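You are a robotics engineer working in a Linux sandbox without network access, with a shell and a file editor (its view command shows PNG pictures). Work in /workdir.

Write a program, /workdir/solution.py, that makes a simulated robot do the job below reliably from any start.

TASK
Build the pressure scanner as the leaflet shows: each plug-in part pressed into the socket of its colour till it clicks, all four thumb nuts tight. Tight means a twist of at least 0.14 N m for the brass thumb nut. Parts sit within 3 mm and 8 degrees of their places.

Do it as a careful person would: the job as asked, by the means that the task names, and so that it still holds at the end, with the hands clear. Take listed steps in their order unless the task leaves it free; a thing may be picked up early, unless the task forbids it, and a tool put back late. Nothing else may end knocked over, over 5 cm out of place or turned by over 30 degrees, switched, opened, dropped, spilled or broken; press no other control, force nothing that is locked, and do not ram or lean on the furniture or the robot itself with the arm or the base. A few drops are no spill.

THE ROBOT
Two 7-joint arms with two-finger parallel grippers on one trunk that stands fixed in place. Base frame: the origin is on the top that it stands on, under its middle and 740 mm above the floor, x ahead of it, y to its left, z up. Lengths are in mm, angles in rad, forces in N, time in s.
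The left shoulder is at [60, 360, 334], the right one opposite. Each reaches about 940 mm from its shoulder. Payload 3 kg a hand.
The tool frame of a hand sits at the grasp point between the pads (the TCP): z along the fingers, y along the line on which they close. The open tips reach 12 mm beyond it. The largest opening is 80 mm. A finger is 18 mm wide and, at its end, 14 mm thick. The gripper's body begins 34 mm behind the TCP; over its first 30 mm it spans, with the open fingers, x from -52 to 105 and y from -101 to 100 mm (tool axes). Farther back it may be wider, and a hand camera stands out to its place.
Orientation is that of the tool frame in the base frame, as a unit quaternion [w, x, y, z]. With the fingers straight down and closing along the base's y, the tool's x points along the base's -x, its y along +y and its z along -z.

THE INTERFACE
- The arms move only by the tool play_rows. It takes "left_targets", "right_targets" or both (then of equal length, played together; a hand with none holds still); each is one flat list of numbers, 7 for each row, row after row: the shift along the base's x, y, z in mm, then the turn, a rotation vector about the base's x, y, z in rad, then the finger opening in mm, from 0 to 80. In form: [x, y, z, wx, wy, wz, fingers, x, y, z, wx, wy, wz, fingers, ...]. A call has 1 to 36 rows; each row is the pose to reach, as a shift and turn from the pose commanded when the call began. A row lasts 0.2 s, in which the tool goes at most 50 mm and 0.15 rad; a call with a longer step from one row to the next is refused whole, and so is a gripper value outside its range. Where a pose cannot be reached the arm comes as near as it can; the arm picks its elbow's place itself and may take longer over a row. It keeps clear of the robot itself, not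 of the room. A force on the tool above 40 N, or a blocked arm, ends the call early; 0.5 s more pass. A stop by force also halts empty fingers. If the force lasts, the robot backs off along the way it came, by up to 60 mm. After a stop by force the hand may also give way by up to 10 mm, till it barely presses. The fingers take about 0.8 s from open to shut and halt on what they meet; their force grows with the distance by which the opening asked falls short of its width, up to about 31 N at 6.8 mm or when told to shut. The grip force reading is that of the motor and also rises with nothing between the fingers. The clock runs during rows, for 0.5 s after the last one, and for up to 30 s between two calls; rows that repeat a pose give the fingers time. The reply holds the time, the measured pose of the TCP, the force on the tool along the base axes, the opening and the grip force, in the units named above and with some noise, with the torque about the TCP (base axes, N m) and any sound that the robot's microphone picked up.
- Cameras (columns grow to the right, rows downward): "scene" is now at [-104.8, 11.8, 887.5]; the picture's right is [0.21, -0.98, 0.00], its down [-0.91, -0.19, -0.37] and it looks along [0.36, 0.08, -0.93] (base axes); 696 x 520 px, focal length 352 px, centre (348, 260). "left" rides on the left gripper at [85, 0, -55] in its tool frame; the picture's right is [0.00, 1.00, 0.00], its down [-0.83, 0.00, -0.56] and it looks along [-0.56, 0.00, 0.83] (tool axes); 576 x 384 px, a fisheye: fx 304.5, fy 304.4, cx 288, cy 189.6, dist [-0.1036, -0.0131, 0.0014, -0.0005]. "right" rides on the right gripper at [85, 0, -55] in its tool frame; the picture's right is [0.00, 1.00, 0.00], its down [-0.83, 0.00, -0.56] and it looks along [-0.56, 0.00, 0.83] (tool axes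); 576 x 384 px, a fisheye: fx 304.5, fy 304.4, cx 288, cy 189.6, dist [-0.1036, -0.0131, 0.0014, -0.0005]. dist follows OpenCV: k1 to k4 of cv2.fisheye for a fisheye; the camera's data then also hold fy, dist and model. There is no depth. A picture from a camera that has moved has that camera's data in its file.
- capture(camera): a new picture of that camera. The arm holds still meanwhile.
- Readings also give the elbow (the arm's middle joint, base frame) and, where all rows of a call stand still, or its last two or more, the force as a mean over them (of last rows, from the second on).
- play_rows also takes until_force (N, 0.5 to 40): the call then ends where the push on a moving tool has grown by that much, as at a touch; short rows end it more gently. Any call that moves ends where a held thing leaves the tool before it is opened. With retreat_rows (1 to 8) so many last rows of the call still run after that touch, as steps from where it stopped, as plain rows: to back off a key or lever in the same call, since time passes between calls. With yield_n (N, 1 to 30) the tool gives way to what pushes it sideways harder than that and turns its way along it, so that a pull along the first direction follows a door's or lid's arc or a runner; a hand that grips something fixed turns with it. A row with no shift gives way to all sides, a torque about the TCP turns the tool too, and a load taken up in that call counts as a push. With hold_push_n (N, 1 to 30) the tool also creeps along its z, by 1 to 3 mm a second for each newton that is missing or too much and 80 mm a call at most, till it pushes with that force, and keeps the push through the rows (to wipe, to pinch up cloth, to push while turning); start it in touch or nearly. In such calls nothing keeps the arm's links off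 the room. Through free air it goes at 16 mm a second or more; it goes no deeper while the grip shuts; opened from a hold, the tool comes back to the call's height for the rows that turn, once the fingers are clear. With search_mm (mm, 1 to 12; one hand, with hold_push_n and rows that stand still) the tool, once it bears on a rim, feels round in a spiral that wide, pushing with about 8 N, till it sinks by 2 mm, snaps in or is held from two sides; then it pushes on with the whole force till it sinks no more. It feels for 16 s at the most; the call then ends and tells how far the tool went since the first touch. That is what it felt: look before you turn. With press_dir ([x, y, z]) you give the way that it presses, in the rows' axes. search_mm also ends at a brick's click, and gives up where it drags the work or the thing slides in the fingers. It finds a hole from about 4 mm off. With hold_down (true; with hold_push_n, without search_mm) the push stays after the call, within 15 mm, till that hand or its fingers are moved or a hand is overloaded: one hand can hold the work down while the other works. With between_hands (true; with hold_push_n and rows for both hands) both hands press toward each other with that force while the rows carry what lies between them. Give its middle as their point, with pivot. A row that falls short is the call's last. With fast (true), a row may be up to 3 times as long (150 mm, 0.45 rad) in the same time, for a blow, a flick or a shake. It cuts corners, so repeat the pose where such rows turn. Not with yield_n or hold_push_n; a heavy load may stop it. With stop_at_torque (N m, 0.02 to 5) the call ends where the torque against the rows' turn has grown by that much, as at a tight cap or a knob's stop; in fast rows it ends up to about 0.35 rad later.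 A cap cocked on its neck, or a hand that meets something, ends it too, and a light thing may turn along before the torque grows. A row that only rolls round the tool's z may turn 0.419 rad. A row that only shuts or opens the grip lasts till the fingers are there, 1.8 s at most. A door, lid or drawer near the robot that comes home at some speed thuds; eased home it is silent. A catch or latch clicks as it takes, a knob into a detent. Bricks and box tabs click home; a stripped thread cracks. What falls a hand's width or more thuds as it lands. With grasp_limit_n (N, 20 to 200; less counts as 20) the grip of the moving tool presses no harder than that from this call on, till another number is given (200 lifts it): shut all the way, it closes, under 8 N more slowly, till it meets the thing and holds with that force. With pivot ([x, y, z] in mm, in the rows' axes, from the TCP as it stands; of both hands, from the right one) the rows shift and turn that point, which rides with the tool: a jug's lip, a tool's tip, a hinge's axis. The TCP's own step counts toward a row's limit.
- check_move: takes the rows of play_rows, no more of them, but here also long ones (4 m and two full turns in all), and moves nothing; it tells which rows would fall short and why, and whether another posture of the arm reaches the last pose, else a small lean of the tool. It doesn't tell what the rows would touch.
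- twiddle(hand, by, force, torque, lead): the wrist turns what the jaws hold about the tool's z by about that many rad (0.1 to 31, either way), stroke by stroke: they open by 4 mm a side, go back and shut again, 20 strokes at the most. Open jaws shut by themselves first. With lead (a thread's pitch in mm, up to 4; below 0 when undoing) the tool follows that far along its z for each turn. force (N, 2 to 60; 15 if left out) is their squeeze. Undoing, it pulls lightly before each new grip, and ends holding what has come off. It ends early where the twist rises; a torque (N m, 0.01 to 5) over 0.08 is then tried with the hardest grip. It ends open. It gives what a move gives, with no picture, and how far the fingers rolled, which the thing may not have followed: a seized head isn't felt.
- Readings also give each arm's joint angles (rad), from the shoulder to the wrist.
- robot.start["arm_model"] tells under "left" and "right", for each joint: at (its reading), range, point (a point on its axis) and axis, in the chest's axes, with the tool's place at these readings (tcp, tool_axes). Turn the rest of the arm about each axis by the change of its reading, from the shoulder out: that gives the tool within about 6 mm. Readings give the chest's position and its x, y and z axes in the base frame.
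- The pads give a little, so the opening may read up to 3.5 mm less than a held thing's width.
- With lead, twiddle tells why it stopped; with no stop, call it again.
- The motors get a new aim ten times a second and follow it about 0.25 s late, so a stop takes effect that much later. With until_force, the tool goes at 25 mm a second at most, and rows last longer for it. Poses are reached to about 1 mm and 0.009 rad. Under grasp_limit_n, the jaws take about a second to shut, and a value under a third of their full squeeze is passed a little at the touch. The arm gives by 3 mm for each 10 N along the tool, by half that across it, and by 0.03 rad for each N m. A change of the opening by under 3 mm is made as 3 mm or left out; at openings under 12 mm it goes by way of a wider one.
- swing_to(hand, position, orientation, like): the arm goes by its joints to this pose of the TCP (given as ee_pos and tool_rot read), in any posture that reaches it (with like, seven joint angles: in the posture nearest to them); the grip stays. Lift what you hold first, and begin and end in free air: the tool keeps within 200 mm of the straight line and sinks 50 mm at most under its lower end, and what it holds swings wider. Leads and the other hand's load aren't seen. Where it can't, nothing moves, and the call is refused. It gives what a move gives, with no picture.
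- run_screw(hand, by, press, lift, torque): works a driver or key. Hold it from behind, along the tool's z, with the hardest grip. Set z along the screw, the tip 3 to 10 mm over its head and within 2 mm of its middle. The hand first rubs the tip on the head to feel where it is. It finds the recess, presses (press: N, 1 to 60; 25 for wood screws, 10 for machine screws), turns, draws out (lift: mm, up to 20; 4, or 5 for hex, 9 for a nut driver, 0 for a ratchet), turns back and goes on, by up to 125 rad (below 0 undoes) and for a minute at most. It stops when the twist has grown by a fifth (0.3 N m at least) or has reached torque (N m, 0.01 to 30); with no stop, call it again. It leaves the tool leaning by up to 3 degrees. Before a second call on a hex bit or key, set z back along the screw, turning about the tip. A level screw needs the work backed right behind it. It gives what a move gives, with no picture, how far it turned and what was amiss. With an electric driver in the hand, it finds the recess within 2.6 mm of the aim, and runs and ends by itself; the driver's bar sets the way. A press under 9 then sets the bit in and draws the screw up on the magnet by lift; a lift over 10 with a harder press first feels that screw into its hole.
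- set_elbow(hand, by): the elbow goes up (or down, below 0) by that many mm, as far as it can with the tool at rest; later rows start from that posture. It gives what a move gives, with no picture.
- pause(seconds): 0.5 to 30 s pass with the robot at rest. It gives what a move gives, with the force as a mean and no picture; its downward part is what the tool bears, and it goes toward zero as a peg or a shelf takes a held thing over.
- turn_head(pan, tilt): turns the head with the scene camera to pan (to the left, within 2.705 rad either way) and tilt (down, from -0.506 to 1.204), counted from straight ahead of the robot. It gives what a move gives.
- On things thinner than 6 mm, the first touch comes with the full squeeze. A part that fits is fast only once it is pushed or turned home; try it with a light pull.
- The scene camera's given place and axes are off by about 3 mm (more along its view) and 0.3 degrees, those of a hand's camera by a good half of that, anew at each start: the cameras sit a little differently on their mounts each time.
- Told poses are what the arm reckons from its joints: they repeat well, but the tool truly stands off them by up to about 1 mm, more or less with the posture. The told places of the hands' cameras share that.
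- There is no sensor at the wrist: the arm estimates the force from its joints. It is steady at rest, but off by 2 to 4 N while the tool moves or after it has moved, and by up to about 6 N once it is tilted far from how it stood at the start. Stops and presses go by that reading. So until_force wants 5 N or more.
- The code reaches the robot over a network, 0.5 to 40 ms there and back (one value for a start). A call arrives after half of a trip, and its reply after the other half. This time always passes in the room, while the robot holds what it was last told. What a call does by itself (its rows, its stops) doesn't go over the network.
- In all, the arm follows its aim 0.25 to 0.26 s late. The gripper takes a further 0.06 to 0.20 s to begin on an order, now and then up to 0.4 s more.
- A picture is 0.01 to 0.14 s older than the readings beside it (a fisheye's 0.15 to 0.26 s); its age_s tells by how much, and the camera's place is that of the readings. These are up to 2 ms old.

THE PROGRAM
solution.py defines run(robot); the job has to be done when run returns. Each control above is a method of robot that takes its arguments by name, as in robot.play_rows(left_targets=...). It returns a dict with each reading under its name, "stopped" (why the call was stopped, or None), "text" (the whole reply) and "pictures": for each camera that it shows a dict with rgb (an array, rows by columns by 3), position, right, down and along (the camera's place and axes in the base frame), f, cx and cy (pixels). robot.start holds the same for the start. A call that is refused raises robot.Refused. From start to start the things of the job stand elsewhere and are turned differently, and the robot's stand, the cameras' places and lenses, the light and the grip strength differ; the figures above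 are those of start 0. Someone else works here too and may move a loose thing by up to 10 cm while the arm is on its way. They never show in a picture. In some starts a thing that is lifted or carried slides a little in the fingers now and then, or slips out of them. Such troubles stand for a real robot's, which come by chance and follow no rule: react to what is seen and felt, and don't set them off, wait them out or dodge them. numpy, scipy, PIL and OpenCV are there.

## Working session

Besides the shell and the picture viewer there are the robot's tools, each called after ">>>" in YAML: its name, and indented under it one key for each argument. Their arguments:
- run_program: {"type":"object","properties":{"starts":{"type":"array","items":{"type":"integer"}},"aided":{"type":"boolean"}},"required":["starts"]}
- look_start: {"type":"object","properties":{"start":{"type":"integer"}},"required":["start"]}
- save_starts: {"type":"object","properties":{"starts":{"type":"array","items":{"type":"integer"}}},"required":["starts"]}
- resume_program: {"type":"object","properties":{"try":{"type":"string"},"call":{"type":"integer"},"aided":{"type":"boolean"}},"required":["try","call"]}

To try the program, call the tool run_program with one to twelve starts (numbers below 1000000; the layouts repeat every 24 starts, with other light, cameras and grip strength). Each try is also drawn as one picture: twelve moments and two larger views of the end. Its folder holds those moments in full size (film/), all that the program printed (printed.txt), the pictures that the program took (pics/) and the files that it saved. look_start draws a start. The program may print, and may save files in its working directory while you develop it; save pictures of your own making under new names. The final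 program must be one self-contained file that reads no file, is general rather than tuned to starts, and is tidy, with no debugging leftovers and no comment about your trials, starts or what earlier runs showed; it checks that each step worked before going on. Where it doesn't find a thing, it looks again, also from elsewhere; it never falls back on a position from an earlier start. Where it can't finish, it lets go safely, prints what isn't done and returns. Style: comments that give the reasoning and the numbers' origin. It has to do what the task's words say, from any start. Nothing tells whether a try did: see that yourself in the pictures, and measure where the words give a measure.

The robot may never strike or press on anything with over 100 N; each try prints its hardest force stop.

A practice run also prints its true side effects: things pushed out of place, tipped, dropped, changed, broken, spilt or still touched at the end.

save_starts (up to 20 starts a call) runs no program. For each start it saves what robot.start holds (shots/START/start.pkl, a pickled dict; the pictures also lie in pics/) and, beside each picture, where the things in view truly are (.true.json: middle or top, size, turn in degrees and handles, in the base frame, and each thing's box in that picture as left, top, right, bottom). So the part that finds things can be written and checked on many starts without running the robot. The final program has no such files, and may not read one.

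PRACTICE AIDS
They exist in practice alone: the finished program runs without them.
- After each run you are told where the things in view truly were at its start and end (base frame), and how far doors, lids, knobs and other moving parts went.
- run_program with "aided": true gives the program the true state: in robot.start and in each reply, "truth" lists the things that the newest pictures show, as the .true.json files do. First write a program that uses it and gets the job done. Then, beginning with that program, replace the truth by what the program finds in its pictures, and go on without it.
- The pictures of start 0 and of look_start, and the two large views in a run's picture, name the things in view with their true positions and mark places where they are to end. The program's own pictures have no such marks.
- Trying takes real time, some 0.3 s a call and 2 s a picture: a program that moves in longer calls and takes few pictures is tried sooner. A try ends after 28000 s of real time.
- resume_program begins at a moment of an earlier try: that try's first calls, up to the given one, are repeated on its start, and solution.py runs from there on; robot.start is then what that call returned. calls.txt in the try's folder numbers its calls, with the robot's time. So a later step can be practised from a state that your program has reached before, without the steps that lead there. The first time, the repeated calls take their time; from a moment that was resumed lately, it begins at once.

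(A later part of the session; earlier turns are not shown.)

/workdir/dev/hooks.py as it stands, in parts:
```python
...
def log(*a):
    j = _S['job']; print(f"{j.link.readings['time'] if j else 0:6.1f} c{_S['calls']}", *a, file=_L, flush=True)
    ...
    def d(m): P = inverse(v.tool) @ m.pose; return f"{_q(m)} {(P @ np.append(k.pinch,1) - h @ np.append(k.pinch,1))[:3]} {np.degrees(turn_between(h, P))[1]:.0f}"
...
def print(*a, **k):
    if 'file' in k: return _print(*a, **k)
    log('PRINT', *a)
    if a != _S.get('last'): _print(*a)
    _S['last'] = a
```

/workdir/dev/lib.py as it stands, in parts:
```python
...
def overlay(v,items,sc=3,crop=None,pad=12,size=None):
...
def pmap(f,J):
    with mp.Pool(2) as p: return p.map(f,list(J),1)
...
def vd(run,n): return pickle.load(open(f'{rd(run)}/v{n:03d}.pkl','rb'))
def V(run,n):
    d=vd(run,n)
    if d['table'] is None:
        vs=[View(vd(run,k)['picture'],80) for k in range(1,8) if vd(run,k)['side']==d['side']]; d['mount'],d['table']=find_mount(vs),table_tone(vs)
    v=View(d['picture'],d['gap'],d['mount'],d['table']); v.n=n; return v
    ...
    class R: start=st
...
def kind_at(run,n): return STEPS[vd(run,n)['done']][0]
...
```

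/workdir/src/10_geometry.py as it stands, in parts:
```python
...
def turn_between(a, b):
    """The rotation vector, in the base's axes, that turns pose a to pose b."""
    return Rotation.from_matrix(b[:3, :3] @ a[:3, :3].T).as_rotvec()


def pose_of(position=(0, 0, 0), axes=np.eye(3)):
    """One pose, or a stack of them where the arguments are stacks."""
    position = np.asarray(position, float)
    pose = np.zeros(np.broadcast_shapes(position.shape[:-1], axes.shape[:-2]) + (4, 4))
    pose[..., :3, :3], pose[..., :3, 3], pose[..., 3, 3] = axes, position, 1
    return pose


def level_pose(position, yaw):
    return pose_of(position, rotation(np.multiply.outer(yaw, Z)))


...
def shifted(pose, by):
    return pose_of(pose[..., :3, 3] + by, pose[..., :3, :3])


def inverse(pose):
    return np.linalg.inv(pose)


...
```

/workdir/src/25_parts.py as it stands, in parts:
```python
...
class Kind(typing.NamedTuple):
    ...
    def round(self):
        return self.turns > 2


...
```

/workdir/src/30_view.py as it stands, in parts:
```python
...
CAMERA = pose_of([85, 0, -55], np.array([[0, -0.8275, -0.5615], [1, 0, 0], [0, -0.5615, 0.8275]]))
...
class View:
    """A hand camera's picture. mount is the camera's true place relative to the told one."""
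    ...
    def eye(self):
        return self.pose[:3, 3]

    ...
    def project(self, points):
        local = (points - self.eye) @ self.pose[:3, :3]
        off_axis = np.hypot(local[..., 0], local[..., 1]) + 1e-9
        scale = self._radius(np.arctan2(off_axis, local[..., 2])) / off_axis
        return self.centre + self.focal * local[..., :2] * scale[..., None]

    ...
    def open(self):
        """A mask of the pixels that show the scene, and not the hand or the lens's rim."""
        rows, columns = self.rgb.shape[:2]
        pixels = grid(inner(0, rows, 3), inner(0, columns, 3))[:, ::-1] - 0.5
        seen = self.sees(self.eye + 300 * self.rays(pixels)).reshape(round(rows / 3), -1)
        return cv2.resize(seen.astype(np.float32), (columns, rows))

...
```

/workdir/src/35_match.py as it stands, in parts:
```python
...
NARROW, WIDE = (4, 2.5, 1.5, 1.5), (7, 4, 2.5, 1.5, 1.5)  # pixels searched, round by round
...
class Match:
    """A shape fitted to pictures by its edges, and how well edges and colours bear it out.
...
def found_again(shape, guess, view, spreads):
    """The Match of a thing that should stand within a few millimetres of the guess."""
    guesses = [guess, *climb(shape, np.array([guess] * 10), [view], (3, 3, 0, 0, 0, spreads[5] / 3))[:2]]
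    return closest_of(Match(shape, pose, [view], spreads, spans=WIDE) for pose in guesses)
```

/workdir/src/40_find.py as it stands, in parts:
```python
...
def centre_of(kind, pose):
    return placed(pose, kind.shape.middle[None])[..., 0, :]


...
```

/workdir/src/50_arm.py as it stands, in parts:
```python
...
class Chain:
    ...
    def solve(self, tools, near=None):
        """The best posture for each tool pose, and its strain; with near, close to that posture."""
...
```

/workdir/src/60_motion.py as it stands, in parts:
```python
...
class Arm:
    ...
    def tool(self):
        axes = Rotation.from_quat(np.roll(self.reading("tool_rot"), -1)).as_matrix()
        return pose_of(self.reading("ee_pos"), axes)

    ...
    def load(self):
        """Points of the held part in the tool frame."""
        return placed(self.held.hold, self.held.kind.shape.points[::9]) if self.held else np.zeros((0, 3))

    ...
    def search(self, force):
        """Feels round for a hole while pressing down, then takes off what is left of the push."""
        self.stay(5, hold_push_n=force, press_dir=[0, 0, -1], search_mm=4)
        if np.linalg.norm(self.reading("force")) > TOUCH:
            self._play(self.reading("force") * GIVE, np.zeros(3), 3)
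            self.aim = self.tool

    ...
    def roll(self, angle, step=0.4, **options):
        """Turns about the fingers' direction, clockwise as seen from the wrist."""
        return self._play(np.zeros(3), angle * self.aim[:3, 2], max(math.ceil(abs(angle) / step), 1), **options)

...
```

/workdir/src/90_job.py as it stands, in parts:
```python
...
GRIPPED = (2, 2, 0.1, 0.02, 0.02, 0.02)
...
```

```bash
cd /workdir && cat dev/mont.py; dev/lg 044_251 110 120 | cut -c1-170; cat > /tmp/t.py <<'E'
exec(open('dev/lib.py').read())
ims=[]
for r,n in (('044_251',33),('044_251',34),('044_251',35),('044_250',34),('044_250',35),('044_250',36)):
    v=V(r,n); d=vd(r,n); k=kind_at(r,n)
    t=[t for t in d['truth'] if 'blue' in t['name']][0]; print(n,t['centre'],t['yaw'],t['tilt'])
    c=v.project(np.array(t['centre'])); 
    im=overlay(v,[(k.shape,v.tool@d['hold'])] if d['hold'] is not None else [],sc=2.5)
    x,y=(c*2.5).astype(int); ims.append(im[max(y-170,0):y+170,x-170:x+170])
cv2.imwrite('/tmp/a.png',np.vstack([np.hstack([cv2.resize(i,(340,340)) for i in ims[k:k+3]]) for k in (0,3)]))
for n in range(38,160,6):
    try: print(n,[(t['name'][:6],t['centre'][2],t['tilt']) for t in vd('044_250',n)['truth'] if 'sensor' in t['name']])
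    except Exception: break
E
python3 /tmp/t.py
```

```text
import sys,pickle,cv2,numpy as np
def load(f):
    if f.endswith('.pkl'):
        d=pickle.load(open(f,'rb'))
        p=list(d['pictures'].values())[0] if 'pictures' in d else d
        return p['rgb'][:,:,::-1].copy()
    return cv2.imread(f)
def mont(ims,cols,out='/tmp/a.png'):
    h=max(i.shape[0] for i in ims); w=max(i.shape[1] for i in ims)
    ims=[cv2.copyMakeBorder(i,0,h-i.shape[0],0,w-i.shape[1],cv2.BORDER_CONSTANT) for i in ims]
    while len(ims)%cols: ims.append(np.zeros_like(ims[0]))
    cv2.imwrite(out,np.vstack([np.hstack(ims[i:i+cols]) for i in range(0,len(ims),cols)]))
if __name__=='__main__':
    cols=int(sys.argv[1]); sc=float(sys.argv[2])
    mont([cv2.resize(load(f)[::-1,::-1],None,fx=sc,fy=sc,interpolation=cv2.INTER_CUBIC if sc>1 else cv2.INTER_AREA) for f in sys.argv[3:]],cols)
c110 INSERTED off [-0.2 0. 0.3]
c113 seated f0.55 e0.58 c0.89 [0.7 0.1 -0.9] yaw 0 tilt 0.4
c113 DONE white sensor
c113 STEP 2 blue sensor (16, -32, 24.3)
c117 fit blue sensor [31, 32] q0.30 e0.53 c0.56 [290. -291. 8.9] yaw 1 tilt 90.0 ERR [1.3 1.7 -0.1] tilt 90
c117 GRASP right cost 11.2 square False lay -0.56 open 31.249819087013407 [293.5 -307.8 16.2] yaw 134 tilt 130.7 room [31.9]
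33 [289.0, -305.0, 9.0] -178.0 90
34 [283.0, -299.0, 10.0] -139.0 93
35 [548.0, -346.0, 55.0] 32.0 12
34 [419.0, 160.0, 12.0] 119.0 0
35 [419.0, 160.0, 12.0] 119.0 0
36 [350.0, -180.0, 79.0] 58.0 1
38 [('sensor', 29.0, 0), ('red pr', 12.0, 0), ('yellow', 12.0, 0), ('blue p', 38.0, 0), ('white ', 37.0, 0)]
44 [('sensor', 29.0, 0), ('red pr', 12.0, 0), ('yellow', 12.0, 0), ('blue p', 38.0, 0), ('white ', 37.0, 0)]
50 [('sensor', 29.0, 0), ('red pr', 12.0, 0), ('yellow', 37.0, 0), ('blue p', 38.0, 0), ('white ', 37.0, 0)]
56 [('sensor', 29.0, 0), ('red pr', 12.0, 0), ('yellow', 37.0, 0), ('blue p', 38.0, 0), ('white ', 37.0, 0)]
62 [('sensor', 29.0, 0), ('red pr', 37.0, 0), ('yellow', 37.0, 0), ('blue p', 38.0, 0), ('white ', 37.0, 0)]
68 [('sensor', 29.0, 0), ('red pr', 37.0, 0), ('yellow', 37.0, 0), ('blue p', 38.0, 0), ('white ', 37.0, 0)]
74 [('sensor', 29.0, 0), ('red pr', 37.0, 0), ('yellow', 37.0, 0), ('blue p', 38.0, 0), ('white ', 37.0, 0)]
80 [('sensor', 29.0, 0), ('red pr', 37.0, 0), ('yellow', 37.0, 0), ('blue p', 38.0, 0), ('white ', 37.0, 0)]
86 [('sensor', 29.0, 0), ('red pr', 37.0, 0), ('yellow', 37.0, 0), ('blue p', 38.0, 0), ('white ', 37.0, 0)]
92 [('sensor', 29.0, 0), ('red pr', 37.0, 0), ('yellow', 37.0, 0), ('blue p', 38.0, 0), ('white ', 37.0, 0)]
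98 [('sensor', 29.0, 0), ('red pr', 37.0, 0), ('yellow', 37.0, 0), ('blue p', 38.0, 0), ('white ', 37.0, 0)]
104 [('sensor', 29.0, 0), ('red pr', 37.0, 0), ('yellow', 37.0, 0), ('blue p', 38.0, 0), ('white ', 37.0, 0)]
110 [('sensor', 29.0, 0), ('red pr', 37.0, 0), ('yellow', 37.0, 0), ('blue p', 38.0, 0), ('white ', 37.0, 0)]
116 [('sensor', 29.0, 0), ('red pr', 37.0, 0), ('yellow', 37.0, 0), ('blue p', 38.0, 0), ('white ', 37.0, 0)]
122 [('sensor', 29.0, 0), ('red pr', 37.0, 0), ('yellow', 37.0, 0), ('blue p', 38.0, 0), ('white ', 37.0, 0)]
128 [('sensor', 29.0, 0), ('red pr', 37.0, 0), ('yellow', 37.0, 0), ('blue p', 38.0, 0), ('white ', 37.0, 0)]
134 [('sensor', 29.0, 0), ('red pr', 37.0, 0), ('yellow', 37.0, 0), ('blue p', 38.0, 0), ('white ', 37.0, 0)]
140 [('sensor', 29.0, 0), ('red pr', 37.0, 0), ('yellow', 37.0, 0), ('blue p', 38.0, 0), ('white ', 37.0, 0)]
146 [('sensor', 29.0, 0), ('red pr', 37.0, 0), ('yellow', 37.0, 0), ('blue p', 38.0, 0), ('white ', 37.0, 0)]
152 [('sensor', 28.0, 0), ('red pr', 37.0, 0), ('yellow', 37.0, 0), ('blue p', 38.0, 0), ('white ', 37.0, 0)]
158 [('sensor', 28.0, 0), ('red pr', 37.0, 0), ('yellow', 37.0, 0), ('blue p', 38.0, 0), ('white ', 37.0, 0)]
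```

View /tmp/a.png

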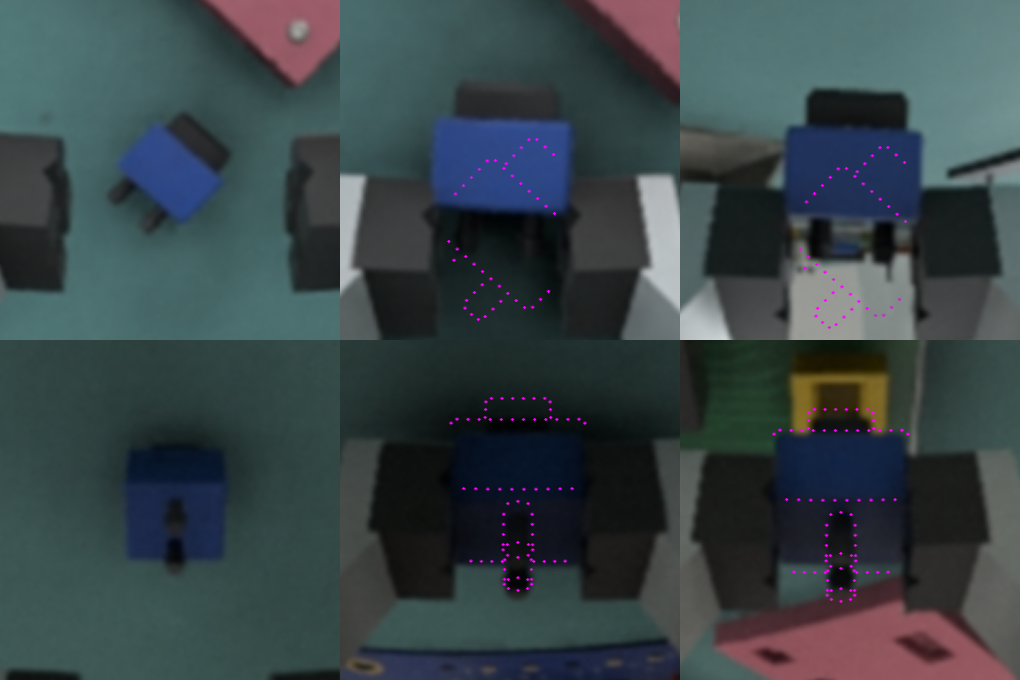

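```bash
cd /workdir && dev/lg 044_250 89 123 | cut -c1-170; cat > /tmp/t.py <<'E'
exec(open('dev/lib.py').read())
r='044_250'; k=kind_at(r,35)
v=V(r,35); h=vd(r,35)['hold']; P=v.tool@h
for n in (34,35,36):
    w=V(r,n); G=P if n<36 else w.tool@h
    for dx in range(-5,4):
        g=shifted(G,dx*w.tool[:3,0])
        out=[]
        for sp in (WIDE,NARROW,(1.5,1.5)):
            m=Match(k.shape,g,[w],GRIPPED,spans=sp); out.append(f"f{m.fit:.2f} e{m.edges:.2f} c{m.colours:.2f} {((centre_of(k,m.pose)-centre_of(k,G))@w.tool[:3,:3])[:2].round(1)}")
        print(n,dx,' | '.join(out))
E
python3 /tmp/t.py
```

```text
c89 seated f0.50 e0.52 c0.93 [-0.1 -0.6 0.3] yaw 0 tilt 0.8
c89 DONE white sensor
c89 STEP 2 blue sensor (16, -32, 24.3)
c96 fit blue sensor [27, 28] q0.40 e0.54 c0.75 [294.9 -543.5 -0. ] yaw 54 tilt 0.0 ERR [0.9 -0.5 0.2] tilt 0
c96 GRASP right cost 6.9 square False lay 0.45 open 26.0 [297. -545.1 18.9] yaw 144 tilt 154.2 room [39.]
c99 hover f0.46 e0.53 c0.74 [-0.1 -0.3 -0. ] ERR [0.7 -0.8 0.2] tilt 0
c103 grip 17.6 27.2 f0.36 e0.41 c0.75 [-0.4 -0.1 0.8]
c107 hold f0.38 e0.43 c0.77 [-0.7 -0.1 -0. ] 1 | slid f0.41 e0.46 c0.78 [-0.3 -0. 0.2] 5 TRUE [1.6 1.1 -0.3] tilt 2
c109 . play_ r [422.8 161.9 18.9] F [-2.3 -0.3 3.8] gap 17.6 uf STOP touch
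c116 fit blue sensor [32, 33] q0.30 e0.43 c0.69 [420.2 159.3 -0. ] yaw 120 tilt 0.0 ERR [1.2 -0.7 0.2] tilt 0
c116 GRASP left cost 0.0 square True lay 0.00 open 26.0 [420.2 159.3 19.5] yaw 120 tilt 180.0 room [72.6]
c123 hover f0.36 e0.44 c0.61 [-1.7 3.1 -0. ] ERR [-0.4 2.1 0.2] tilt 0
34 -5 f0.36 e0.46 c0.59 [-2.8 -0.3] | f0.21 e0.29 c0.44 [-5.  -0.2] | f0.21 e0.29 c0.45 [-4.9 -0.2]
34 -4 f0.37 e0.46 c0.60 [-2.8 -0.3] | f0.36 e0.46 c0.59 [-2.9 -0.3] | f0.30 e0.40 c0.52 [-3.1 -0.3]
34 -3 f0.37 e0.46 c0.61 [-2.8 -0.3] | f0.37 e0.46 c0.60 [-2.8 -0.3] | f0.32 e0.42 c0.53 [-3.1 -0.2]
34 -2 f0.38 e0.47 c0.62 [-1.8 -0.2] | f0.38 e0.47 c0.62 [-1.8 -0.2] | f0.38 e0.47 c0.62 [-1.8 -0.2]
34 -1 f0.38 e0.47 c0.62 [-1.8 -0.2] | f0.38 e0.47 c0.62 [-1.8 -0.2] | f0.37 e0.46 c0.62 [-1.8 -0.2]
34 0 f0.38 e0.47 c0.62 [-1.8 -0.2] | f0.38 e0.47 c0.62 [-1.8 -0.2] | f0.17 e0.24 c0.40 [ 0.  -0.2]
34 1 f0.38 e0.47 c0.62 [-1.8 -0.2] | f0.15 e0.22 c0.32 [ 0.9 -0.1] | f0.15 e0.22 c0.32 [ 0.9 -0.1]
34 2 f0.15 e0.23 c0.32 [ 0.9 -0.1] | f0.14 e0.21 c0.30 [ 1.1 -0.1] | f0.11 e0.18 c0.23 [ 1.8 -0.1]
34 3 f0.10 e0.20 c0.02 [ 4.5 -0.2] | f0.11 e0.18 c0.16 [ 2.7 -0.1] | f0.10 e0.18 c0.15 [ 2.8 -0.1]
35 -5 f0.23 e0.29 c0.57 [-2.7  0.1] | f0.17 e0.22 c0.53 [-4.2  0. ] | f0.10 e0.13 c0.48 [-5.3  0. ]
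35 -4 f0.23 e0.29 c0.57 [-2.7  0.1] | f0.18 e0.23 c0.53 [-4.2  0.1] | f0.18 e0.23 c0.53 [-4.2  0. ]
35 -3 f0.23 e0.29 c0.57 [-2.7  0. ] | f0.23 e0.29 c0.57 [-2.7  0.1] | f0.23 e0.29 c0.57 [-2.7  0.1]
35 -2 f0.23 e0.29 c0.57 [-2.7  0. ] | f0.23 e0.29 c0.57 [-2.7  0.1] | f0.22 e0.28 c0.61 [-1.6  0.1]
35 -1 f0.23 e0.29 c0.57 [-2.7  0.1] | f0.21 e0.26 c0.58 [-1.5 -0.2] | f0.21 e0.26 c0.60 [-1.3  0. ]
35 0 f0.14 e0.20 c0.44 [ 0.2 -0.1] | f0.14 e0.20 c0.44 [ 0.2 -0.1] | f0.14 e0.20 c0.45 [ 0.2 -0. ]
35 1 f0.14 e0.20 c0.44 [ 0.2 -0.1] | f0.14 e0.20 c0.45 [ 0.2 -0.1] | f0.08 e0.12 c0.41 [1.2 0.1]
35 2 f0.14 e0.19 c0.43 [ 0.2 -0.1] | f0.08 e0.11 c0.42 [1.  0.1] | f0.07 e0.11 c0.37 [1.6 0.1]
35 3 f0.14 e0.20 c0.43 [ 0.3 -0.1] | f0.05 e0.08 c0.21 [ 2.7 -0.2] | f0.05 e0.08 c0.23 [2.7 0.3]
36 -5 f0.16 e0.25 c0.27 [-4.9 -0.1] | f0.16 e0.25 c0.27 [-4.9 -0.1] | f0.16 e0.25 c0.28 [-4.9 -0.1]
36 -4 f0.16 e0.25 c0.27 [-4.9 -0.1] | f0.16 e0.25 c0.27 [-4.9 -0.1] | f0.16 e0.25 c0.28 [-4.9 -0. ]
36 -3 f0.19 e0.26 c0.47 [-2.1 -0.1] | f0.18 e0.25 c0.47 [-2.1 -0. ] | f0.15 e0.21 c0.46 [-2.5  0. ]
36 -2 f0.25 e0.33 c0.51 [-0.5  0.1] | f0.19 e0.25 c0.47 [-2.1 -0. ] | f0.19 e0.25 c0.48 [-2.  0.]
36 -1 f0.25 e0.33 c0.51 [-0.5  0.1] | f0.25 e0.33 c0.51 [-0.5  0.2] | f0.25 e0.33 c0.51 [-0.5  0.2]
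36 0 f0.25 e0.33 c0.52 [-0.5  0.1] | f0.24 e0.32 c0.51 [-0.5  0.2] | f0.25 e0.33 c0.51 [-0.5  0.2]
36 1 f0.25 e0.33 c0.51 [-0.5  0.2] | f0.25 e0.33 c0.49 [-0.2  0.3] | f0.21 e0.28 c0.48 [0.1 0.3]
36 2 f0.15 e0.21 c0.42 [0.7 0.4] | f0.18 e0.28 c0.32 [2.3 0.3] | f0.18 e0.26 c0.33 [ 2.3 -0. ]
36 3 f0.19 e0.29 c0.29 [2.3 0.6] | f0.20 e0.31 c0.31 [2.3 0.5] | f0.18 e0.26 c0.33 [2.3 0. ]
```

```bash
cd /workdir; cat > /tmp/t.py <<'E'
exec(open('dev/lib.py').read())
r='044_250'; k=kind_at(r,35)
v=V(r,35); h=vd(r,35)['hold']; P=v.tool@h; print(P, v.tool)
w=V(r,34); print(w.tool, w.eye)
g=level_pose([420.2,159.3,0],math.radians(120))
for i in range(6):
    m=found_again(k.shape,g,w,GRIPPED); print(f"f{m.fit:.2f} e{m.edges:.2f} c{m.colours:.2f}",centre_of(k,m.pose))
for x in (0,1,2,3,3.5,4):
    m=Match(k.shape,shifted(g,x*w.tool[:3,0]),[w],GRIPPED,spans=(1.5,1.5)); print(x,f"f{m.fit:.2f} e{m.edges:.2f} c{m.colours:.2f}",centre_of(k,m.pose))
print({a:b for a,b in vd(r,34)['picture'].items() if a!='rgb'})
E
python3 /tmp/t.py; grep -n -B3 -A3 'hover f0.36 e0.44' runs/044_start250/log.txt | cut -c1-170
```

```text
[[ -0.5   -0.87   0.   418.09]
 [  0.87  -0.5    0.   163.29]
 [ -0.     0.     1.    -0.77]
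 [  0.     0.     0.     1.  ]] [[ -0.5    0.87  -0.   418.17]
 [  0.87   0.5   -0.   163.29]
 [ -0.    -0.    -1.    18.85]
 [  0.     0.     0.     1.  ]]
[[ -0.5    0.87  -0.   419.48]
 [  0.87   0.5   -0.   160.69]
 [ -0.    -0.    -1.    68.75]
 [  0.     0.     0.     1.  ]] [378.04 233.58 124.16]
f0.35 e0.44 c0.61 [418.59 162.15  12.23]
f0.36 e0.44 c0.60 [418.57 162.15  12.23]
f0.35 e0.44 c0.61 [418.64 162.17  12.23]
f0.36 e0.44 c0.60 [418.56 162.14  12.23]
f0.36 e0.44 c0.61 [418.58 162.14  12.23]
f0.35 e0.44 c0.60 [418.51 162.13  12.24]
0 f0.20 e0.28 c0.40 [420.16 159.28  12.25]
1 f0.28 e0.37 c0.51 [419.19 160.86  12.24]
2 f0.29 e0.38 c0.51 [419.14 160.91  12.24]
3 f0.35 e0.44 c0.60 [418.48 162.13  12.23]
3.5 f0.36 e0.44 c0.60 [418.5  162.12  12.23]
4 f0.36 e0.45 c0.60 [418.52 162.18  12.23]
{'position': array([377.3, 234.6, 123.6]), 'right': array([ 0.87,  0.5 , -0.  ]), 'down': array([ 0.41, -0.72,  0.56]), 'along': array([ 0.28, -0.49, -0.83]), 'f': 304.5, 'cx': 288.0, 'cy': 189.6, 'fy': 304.4, 'dist': array([-0.1 , -0.01,  0.  , -0.  ]), 'model': 'fisheye', 'age_s': 0.196}
165- 230.6 c121    . swing l [419.9 158.8 114.2] F [-0.1  0.9 -0.9] gap 25.7   
166- 231.6 c122    . swing l [420.  159.2  69.4] F [0.4 0.5 0. ] gap 25.7   
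167- 231.6 c123   view 34 left [378.  233.6 124.2]
168: 231.6 c123   hover f0.36 e0.44 c0.61 [-1.7  3.1 -0. ] ERR [-0.4  2.1  0.2] tilt 0
169- 233.2 c124    . play_ l [418.3 162.4  47.5] F [-0.3  0.4 -0.8] gap 25.7   
170- 237.5 c125    . play_ l [418.3 161.9  19.6] F [-0.8  1.4 -0.7] gap 25.7 {'until_force': 6}  
171- 238.4 c126    . play_ l [418.3 161.9  19.6] F [-0.8  1.5 -0.4] gap 17.2   
```

```bash
cd /workdir && cat > /tmp/t.py <<'E'
exec(open('dev/lib.py').read())
for s in sorted(int(os.path.basename(d)) for d in glob.glob('shots/*')):
    st=pickle.load(open(f'shots/{s}/start.pkl','rb')); out=[]
    for side in ('left','right'):
        T=pose_of(st[side+'_ee_pos'],Rotation.from_quat(np.roll(st[side+'_tool_rot'],-1)).as_matrix())
        v=View(st['pictures'][side],80); C=inverse(T)@v.told
        out.append(f"{C[:3,3]} {np.degrees(turn_between(CAMERA,C))} tcp {(inverse(T)@v.tool)[:3,3]}")
    print(s,*out)
E
python3 /tmp/t.py
```

```text
0 [ 86.4   -0.64 -54.1 ] [ 0.03 -0.02  0.01] tcp [ 1.39 -0.68  0.87] [ 84.4   1.2 -55.5] [0.04 0.   0.03] tcp [-0.59  1.12 -0.49]
1 [ 83.8   0.4 -54.2] [ 0.01  0.   -0.04] tcp [-1.19  0.45  0.81] [ 85.63  -1.04 -55.56] [-0.03 -0.02  0.02] tcp [ 0.6  -1.04 -0.59]
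2 [ 86.01   0.54 -54.13] [ 0.04 -0.02  0.09] tcp [0.99 0.37 0.84] [ 84.5   0.  -55.3] [-0.    0.01  0.04] tcp [-0.49 -0.06 -0.28]
3 [ 85.41  -1.17 -54.5 ] [-0.02  0.03  0.09] tcp [ 0.43 -1.28  0.54] [ 85.39   0.52 -55.47] [-0.06  0.09  0.08] tcp [ 0.47  0.46 -0.35]
4 [ 86.1   0.2 -54.9] [-0.05 -0.03 -0.02] tcp [1.07 0.27 0.06] [ 84.59   0.7  -55.37] [-0.04 -0.03 -0.03] tcp [-0.43  0.78 -0.41]
5 [ 85.8  -1.1 -54.2] [-0.03  0.05  0.02] tcp [ 0.85 -1.1   0.87] [ 85.1   0.6 -55.3] [0.01 0.02 0.02] tcp [ 0.12  0.56 -0.27]
6 [ 86.   -1.1 -54.2] [-0.01 -0.08  0.09] tcp [ 0.93 -1.22  0.68] [ 85.2    1.17 -55.6 ] [-0.03 -0.07  0.08] tcp [ 0.13  1.07 -0.7 ]
7 [ 83.7   0.1 -54.3] [-0.08 -0.09 -0.05] tcp [-1.38  0.25  0.57] [ 85.3  -0.8 -55.5] [-0.07 -0.04  0.  ] tcp [ 0.26 -0.73 -0.57]
8 [ 85.8    1.07 -54.4 ] [ 0.02 -0.06  0.07] tcp [0.74 0.96 0.51] [ 84.3  -0.3 -55.2] [ 0.03 -0.07 -0.05] tcp [-0.77 -0.25 -0.3 ]
9 [ 83.71   0.51 -54.33] [ 0.04 -0.17  0.03] tcp [-1.45  0.43  0.41] [ 85.4   -0.61 -55.5 ] [ 0.02 -0.1   0.03] tcp [ 0.3  -0.67 -0.65]
10 [ 84.2    1.87 -53.93] [-0.1  -0.14 -0.01] tcp [-0.93  1.99  0.85] [ 84.61  -1.17 -55.5 ] [-0.15 -0.09  0.01] tcp [-0.48 -1.03 -0.63]
11 [ 83.3   0.6 -54.3] [ 0.1  -0.07  0.03] tcp [-1.77  0.46  0.59] [ 85.7  -1.  -55.4] [ 0.13 -0.03 -0.01] tcp [ 0.67 -1.11 -0.44]
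12 [ 83.7   0.2 -54.3] [ 0.07 -0.14  0.02] tcp [-1.43  0.11  0.5 ] [ 85.6  -0.7 -55.3] [ 0.09 -0.1  -0.03] tcp [ 0.5  -0.74 -0.45]
13 [ 84.2    0.33 -54.4 ] [-0.04 -0.1   0.04] tcp [-0.9   0.31  0.45] [ 85.3  -0.8 -55.3] [-0.01 -0.13  0.08] tcp [ 0.18 -0.91 -0.5 ]
14 [ 85.6   1.3 -54.4] [-0.02 -0.04 -0.07] tcp [0.56 1.43 0.54] [ 83.9   -0.03 -55.4 ] [-0.03 -0.02  0.04] tcp [-1.12 -0.06 -0.43]
15 [ 84.9   1.1 -54.5] [ 0.   -0.11 -0.03] tcp [-0.2   1.14  0.34] [ 84.4   -0.33 -55.2 ] [ 0.03 -0.14 -0.01] tcp [-0.73 -0.35 -0.41]
16 [ 84.1   0.4 -54.4] [-0.03 -0.12  0.02] tcp [-1.01  0.39  0.43] [ 85.19  -0.49 -55.37] [ 0.02 -0.06  0.04] tcp [ 0.13 -0.57 -0.47]
17 [ 85.5   1.6 -54. ] [ 0.04 -0.1  -0.1 ] tcp [0.41 1.71 0.86] [ 83.81  -1.07 -55.53] [ 0.04 -0.11 -0.17] tcp [-1.29 -0.85 -0.69]
18 [ 86.6   0.3 -53.9] [-0.01 -0.08 -0.02] tcp [1.52 0.34 0.98] [ 84.    0.2 -55.4] [-0.03 -0.1  -0.11] tcp [-1.09  0.4  -0.55]
19 [ 85.21  -1.34 -54.13] [-0.04 -0.05  0.01] tcp [ 0.16 -1.32  0.79] [ 85.9    0.43 -55.4 ] [ 0.01 -0.04 -0.01] tcp [ 0.86  0.44 -0.47]
20 [ 84.2   0.9 -54.4] [-0.01 -0.1   0.02] tcp [-0.89  0.87  0.45] [ 85.2  -0.8 -55.2] [-0.02 -0.13 -0.01] tcp [ 0.08 -0.76 -0.4 ]
21 [ 86.    0.4 -54.5] [-0.02 -0.1  -0.01] tcp [0.91 0.44 0.36] [ 84.2   0.4 -55.3] [-0.04 -0.03 -0.05] tcp [-0.83  0.51 -0.34]
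22 [ 86.3   -0.23 -54.1 ] [ 0.01 -0.05  0.1 ] tcp [ 1.25 -0.38  0.82] [ 84.5    0.41 -55.3 ] [ 0.07 -0.04  0.02] tcp [-0.53  0.31 -0.35]
23 [ 84.9  -1.2 -54.4] [ 0.01 -0.09  0.02] tcp [-0.19 -1.24  0.46] [ 85.9   0.6 -55.4] [-0.01 -0.13 -0.  ] tcp [ 0.78  0.61 -0.59]
24 [ 83.7    0.37 -54.3 ] [-0.13 -0.04  0.18] tcp [-1.34  0.23  0.64] [ 85.6  -0.6 -55.6] [-0.14 -0.05  0.11] tcp [ 0.55 -0.63 -0.67]
26 [ 86.59  -0.9  -54.07] [ 0.01 -0.05 -0.12] tcp [ 1.55 -0.73  0.85] [ 84.7    1.04 -55.5 ] [ 0.04 -0.1  -0.12] tcp [-0.4   1.18 -0.65]
50 [ 85.6  -1.2 -54.3] [ 0.05 -0.02 -0.04] tcp [ 0.58 -1.18  0.67] [ 85.31   0.84 -55.23] [ 0.1  -0.02  0.09] tcp [ 0.29  0.61 -0.26]
```

```bash
cd /workdir && cat > dev/t_d.py <<'E'
exec(open('/workdir/dev/lib.py').read())
def one(d):
    last={}; D={'left':[],'right':[]}; G={'left':[],'right':[]}; E={'left':[],'right':[]}; M={}; side=None
    for l in open(d+'/log.txt'):
        m=re.search(r' \. \w+ ([lr]) \[([^\]]*)\]',l)
        if m: last[m.group(1)]=np.array(m.group(2).split(),float); continue
        m=re.search(r' view (\d+) (\w+)',l)
        if m:
            side=m.group(2); x=vd(d,int(m.group(1))); p=x['picture']
            told=pose_of(p['position'],Rotation.from_matrix(np.column_stack([p['right'],p['down'],p['along']])).as_matrix()); T=told@inverse(CAMERA)
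            D[side].append((T[:3,3]-last[side[0]])@T[:3,:3]); M[side]=CAMERA[:3,:3]@x['mount'][:3,3]; continue
        m=re.search(r'  grip .*\[([^\]]*)\]',l)
        if m and T[2,2]<-.99: G[side].append(np.array(m.group(1).split(),float))
        m=re.search(r'  hover .*ERR \[([^\]]*)\]',l)
        if m and T[2,2]<-.99: E[side].append((np.array(m.group(1).split(),float),T[:3,:3]))
    out=[]
    for s in D:
        if len(G[s])>=5:
            A=np.vstack([np.hstack([R[:2,:2],np.eye(2)]) for e,R in E[s] if abs(e).max()<4]); b=np.concatenate([e[:2] for e,R in E[s] if abs(e).max()<4]); c=np.linalg.solve(A.T@A+.3*np.eye(4),A.T@b)
            out.append(f"{d[-12:]:12} {s[0]} d {np.median(D[s],0)} sd {np.std(D[s],0).max():.2f} m {M[s]} grip x {np.median(G[s],0)[0]:.2f} hover err tool {c[:2]}")
    return '\n'.join(out)
if __name__=='__main__': print('\n'.join(pmap(one,sorted(sum((glob.glob(f'/workdir/runs/{r}_*') for r in sys.argv[1:]),[])))))
E
python3 dev/t_d.py 040 044
```

```text
/040_start17 r d [ 0.24 -0.39 -0.58] sd 0.81 m [-2.43 -1.72  2.15] grip x -0.05 hover err tool [-0.83  0.01]
/040_start22 r d [-0.27 -0.57 -0.58] sd 0.78 m [ 1.42 -1.11  2.08] grip x 0.35 hover err tool [-1.11 -0.24]
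/040_start25 l d [-0.74  0.68  0.62] sd 0.89 m [-2.14  0.49 -0.03] grip x -0.20 hover err tool [-0.09 -0.13]
/040_start28 l d [0.85 0.56 0.5 ] sd 0.73 m [-0.11  0.37  0.91] grip x -1.00 hover err tool [-0.44  0.04]
/040_start37 r d [ 0.58  0.64 -0.45] sd 0.74 m [-3.08  0.31  3.56] grip x -0.40 hover err tool [-0.66  0.18]
/040_start48 l d [ 0.12 -0.63  0.76] sd 0.83 m [-0.8  -0.55  0.2 ] grip x -0.70 hover err tool [ 0.41 -0.28]
/040_start48 r d [-0.56 -0.08 -0.52] sd 0.65 m [-1.72  2.77  0.77] grip x 0.90 hover err tool [-1.09  0.12]
044_start247 l d [0.39 0.42 0.68] sd 1.05 m [ 1.27 -0.74 -3.74] grip x -1.90 hover err tool [ 0.35 -0.17]
044_start247 r d [ 0.44 -0.62 -0.49] sd 0.70 m [ 0.08  0.49 -1.88] grip x -0.30 hover err tool [-0.95 -0.2 ]
044_start248 l d [-0.28  0.69  0.49] sd 0.86 m [ 2.07  0.06 -1.41] grip x -0.35 hover err tool [-0.14  0.16]
044_start248 r d [ 0.53  0.38 -0.19] sd 0.68 m [-0.97 -0.61  2.62] grip x -0.10 hover err tool [-0.34 -0.  ]
044_start250 l d [ 1.03 -0.39  0.72] sd 1.07 m [-1.25  0.13 -0.56] grip x -1.70 hover err tool [-0.23  0.3 ]
044_start251 r d [ 0.49  0.31 -0.5 ] sd 0.58 m [-1.22 -0.67 -0.61] grip x -0.20 hover err tool [-0.98 -0.05]
044_start252 l d [ 0.57 -0.19  0.52] sd 0.65 m [-2.32 -1.23  1.02] grip x -1.20 hover err tool [-0.03 -0.16]
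044_start252 r d [-0.2  -0.32 -0.38] sd 0.54 m [ 0.31 -0.13  2.29] grip x 0.05 hover err tool [-0.85 -0.29]
044_start254 l d [0.48 0.62 0.8 ] sd 1.24 m [-0.3  -0.49 -1.32] grip x -1.80 hover err tool [ 0.05 -0.11]
044_start254 r d [-0.04 -0.38 -0.66] sd 0.86 m [-0.15 -0.31  2.2 ] grip x 0.00 hover err tool [-1.41 -0.12]
```

```bash
cd /workdir && cat > dev/t_d.py <<'E'
exec(open('/workdir/dev/lib.py').read())
def one(d):
    last={}; R=[]; side=None
    for l in open(d+'/log.txt'):
        m=re.search(r' \. (\w+) ([lr]) \[([^\]]*)\]',l)
        if m: last[m.group(2)]=np.array(m.group(3).split(),float); continue
        m=re.search(r' view (\d+) (\w+)',l)
        if m:
            side=m.group(2); x=vd(d,int(m.group(1))); p=x['picture']
            told=pose_of(p['position'],Rotation.from_matrix(np.column_stack([p['right'],p['down'],p['along']])).as_matrix()); T=told@inverse(CAMERA); dd=T[:3,3]-last[side[0]]; continue
        for key,pat in (('grip',r'  grip .*\[([^\]]*)\]'),('hover',r'  hover .*ERR \[([^\]]*)\]'),('work',r'  work .*ERR \[([^\]]*)\]'),('ins',r'INSERTED off \[([^\]]*)\]')):
            m=re.search(pat,l)
            if m and T[2,2]<-.99: R.append((d,side,key,T,dd,np.array(m.group(1).split(),float)))
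    return R
if __name__=='__main__':
    R=sum(pmap(one,sorted(sum((glob.glob(f'/workdir/runs/{r}_*') for r in sys.argv[1:]),[]))),[]); R=[r for r in R if abs(r[5]).max()<4]
    for s in ('left','right'):
        print(s,'d base mean',np.mean([r[4] for r in R if r[1]==s],0),'sd',np.std([r[4] for r in R if r[1]==s],0))
    for key in ('hover','work','ins'):
        A=np.array([r[4] for r in R if r[2]==key]); B=np.array([r[5] for r in R if r[2]==key])
        print(key,len(A),'rms',np.sqrt((B**2).mean(0)),'minus d',np.sqrt(((B-A)**2).mean(0)),'plus d',np.sqrt(((B+A)**2).mean(0)),'slope',(A*B).sum(0)/(A*A).sum(0))
    A=np.array([r[4]@r[3][:3,:3] for r in R if r[2]=='grip' and r[5].any()]); B=np.array([r[5] for r in R if r[2]=='grip' and r[5].any()])
    print('grip',B.std(0),np.linalg.lstsq(np.c_[A,np.ones(len(A))],B[:,0],rcond=None)[:2],len(A))
    for d in sorted({r[0] for r in R})[:6]:
        for s in ('left','right'):
            A=[r[4] for r in R if r[0]==d and r[1]==s]
            if A: print(d[-12:],s,np.mean(A,0),np.std(A,0))
E
python3 dev/t_d.py 040 044
```

```text
left d base mean [ 0.22  0.53 -0.64] sd [0.92 0.88 0.25]
right d base mean [ 0.3  -0.29  0.5 ] sd [0.63 0.72 0.24]
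hover 226 rms [1.35 1.21 0.26] minus d [0.99 0.92 0.68] plus d [2.02 1.94 0.67] slope [ 1.11  0.87 -0.01]
work 242 rms [1.27 1.2  1.63] minus d [0.7  0.69 1.55] plus d [2.01 2.01 1.92] slope [1.38 1.09 0.81]
ins 190 rms [1.08 1.05 0.48] minus d [1.76 1.83 0.85] plus d [0.78 0.75 0.76] slope [-0.91 -0.82 -0.08]
grip [1.02 0.11 0.05] (array([-0.93,  0.01, -0.79, -0.16]), array([34.52])) 195
/040_start17 right [ 0.93 -0.66  0.54] [0.23 0.22 0.18]
/040_start22 left [-1.53 -0.21 -0.81] [0.38 0.23 0.14]
/040_start22 right [0.55 0.89 0.57] [0.24 0.22 0.23]
/040_start25 left [ 1.13 -0.67 -0.64] [0.28 0.28 0.33]
/040_start25 right [-0.74 -0.11  0.54] [0.22 0.36 0.12]
/040_start28 left [ 0.39  1.05 -0.5 ] [0.18 0.2  0.19]
/040_start28 right [ 0.56 -0.67  0.38] [0.17 0.15 0.15]
/040_start37 left [ 1.7  -0.16 -0.73] [0.14 0.34 0.33]
/040_start37 right [-0.69 -0.88  0.55] [0.15 0.23 0.17]
/040_start48 left [-1.22 -0.13 -0.67] [0.33 0.29 0.24]
/040_start48 right [0.4  0.76 0.47] [0.22 0.17 0.17]
```

```bash
cd /workdir; python3 - <<'E'
import pickle,glob
r=pickle.load(open(sorted(glob.glob('runs/021_*/survey*.pkl'))[0],'rb')); print(list(r))
E
grep -n 'told' src/*.py; grep -n 'anyhow\|press_home\|PRESSES' src/*.py; grep -n 'View' dev/hooks.py dev/lib.py
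```

```text
['stopped', 'text', 'taken', 'truth', 'pictures', 'gap', 'joints']
src/30_view.py:31:    """A hand camera's picture. mount is the camera's true place relative to the told one."""
src/30_view.py:35:        self.told = pose_of(picture["position"], Rotation.from_matrix(axes).as_matrix())
src/30_view.py:36:        self.pose, self.table = self.told @ mount, table
src/30_view.py:41:        self.tool = self.told @ inverse(CAMERA)
src/30_view.py:139:    """How a hand camera sits off its told place, from where its pictures show the open pads."""
src/30_view.py:150:        pixels = view.project(np.array(points) - turned(view.told, shifts)[:, None])
src/75_lookout.py:54:                    view.pose, view.table = view.told @ arm.mount, arm.table
src/90_job.py:7:PRESSES = (28, 33)  # push fits take up to 24 N, and the arm may overrate its push by 4 N or more
src/90_job.py:73:            self.lay_down(self.fitter(kind, place), anyhow=self.tries > 6)
src/90_job.py:153:    def lay_down(self, taker, anyhow=False):
src/90_job.py:162:        if lowest > 5.5 and not anyhow:  # the lowest rail is 6 high
src/90_job.py:269:        for press in PRESSES if kind.plug else []:
src/90_job.py:371:            self.persist(lambda: self.arm.held and self.lay_down(self.arm, anyhow=True))
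dev/hooks.py:28:_vi = View.__init__
dev/hooks.py:30:View.__init__ = _init
dev/lib.py:31:            vs={s:[View(r['pictures'][s],80) for r,k in rs if k==s] for s in('left','right')}
dev/lib.py:36:    r,side=raw(f); return View(r['pictures'][side],r['gap'],*mounts(os.path.dirname(f))[side])
dev/lib.py:55:        vs=[View(vd(run,k)['picture'],80) for k in range(1,8) if vd(run,k)['side']==d['side']]; d['mount'],d['table']=find_mount(vs),table_tone(vs)
dev/lib.py:56:    v=View(d['picture'],d['gap'],d['mount'],d['table']); v.n=n; return v
```

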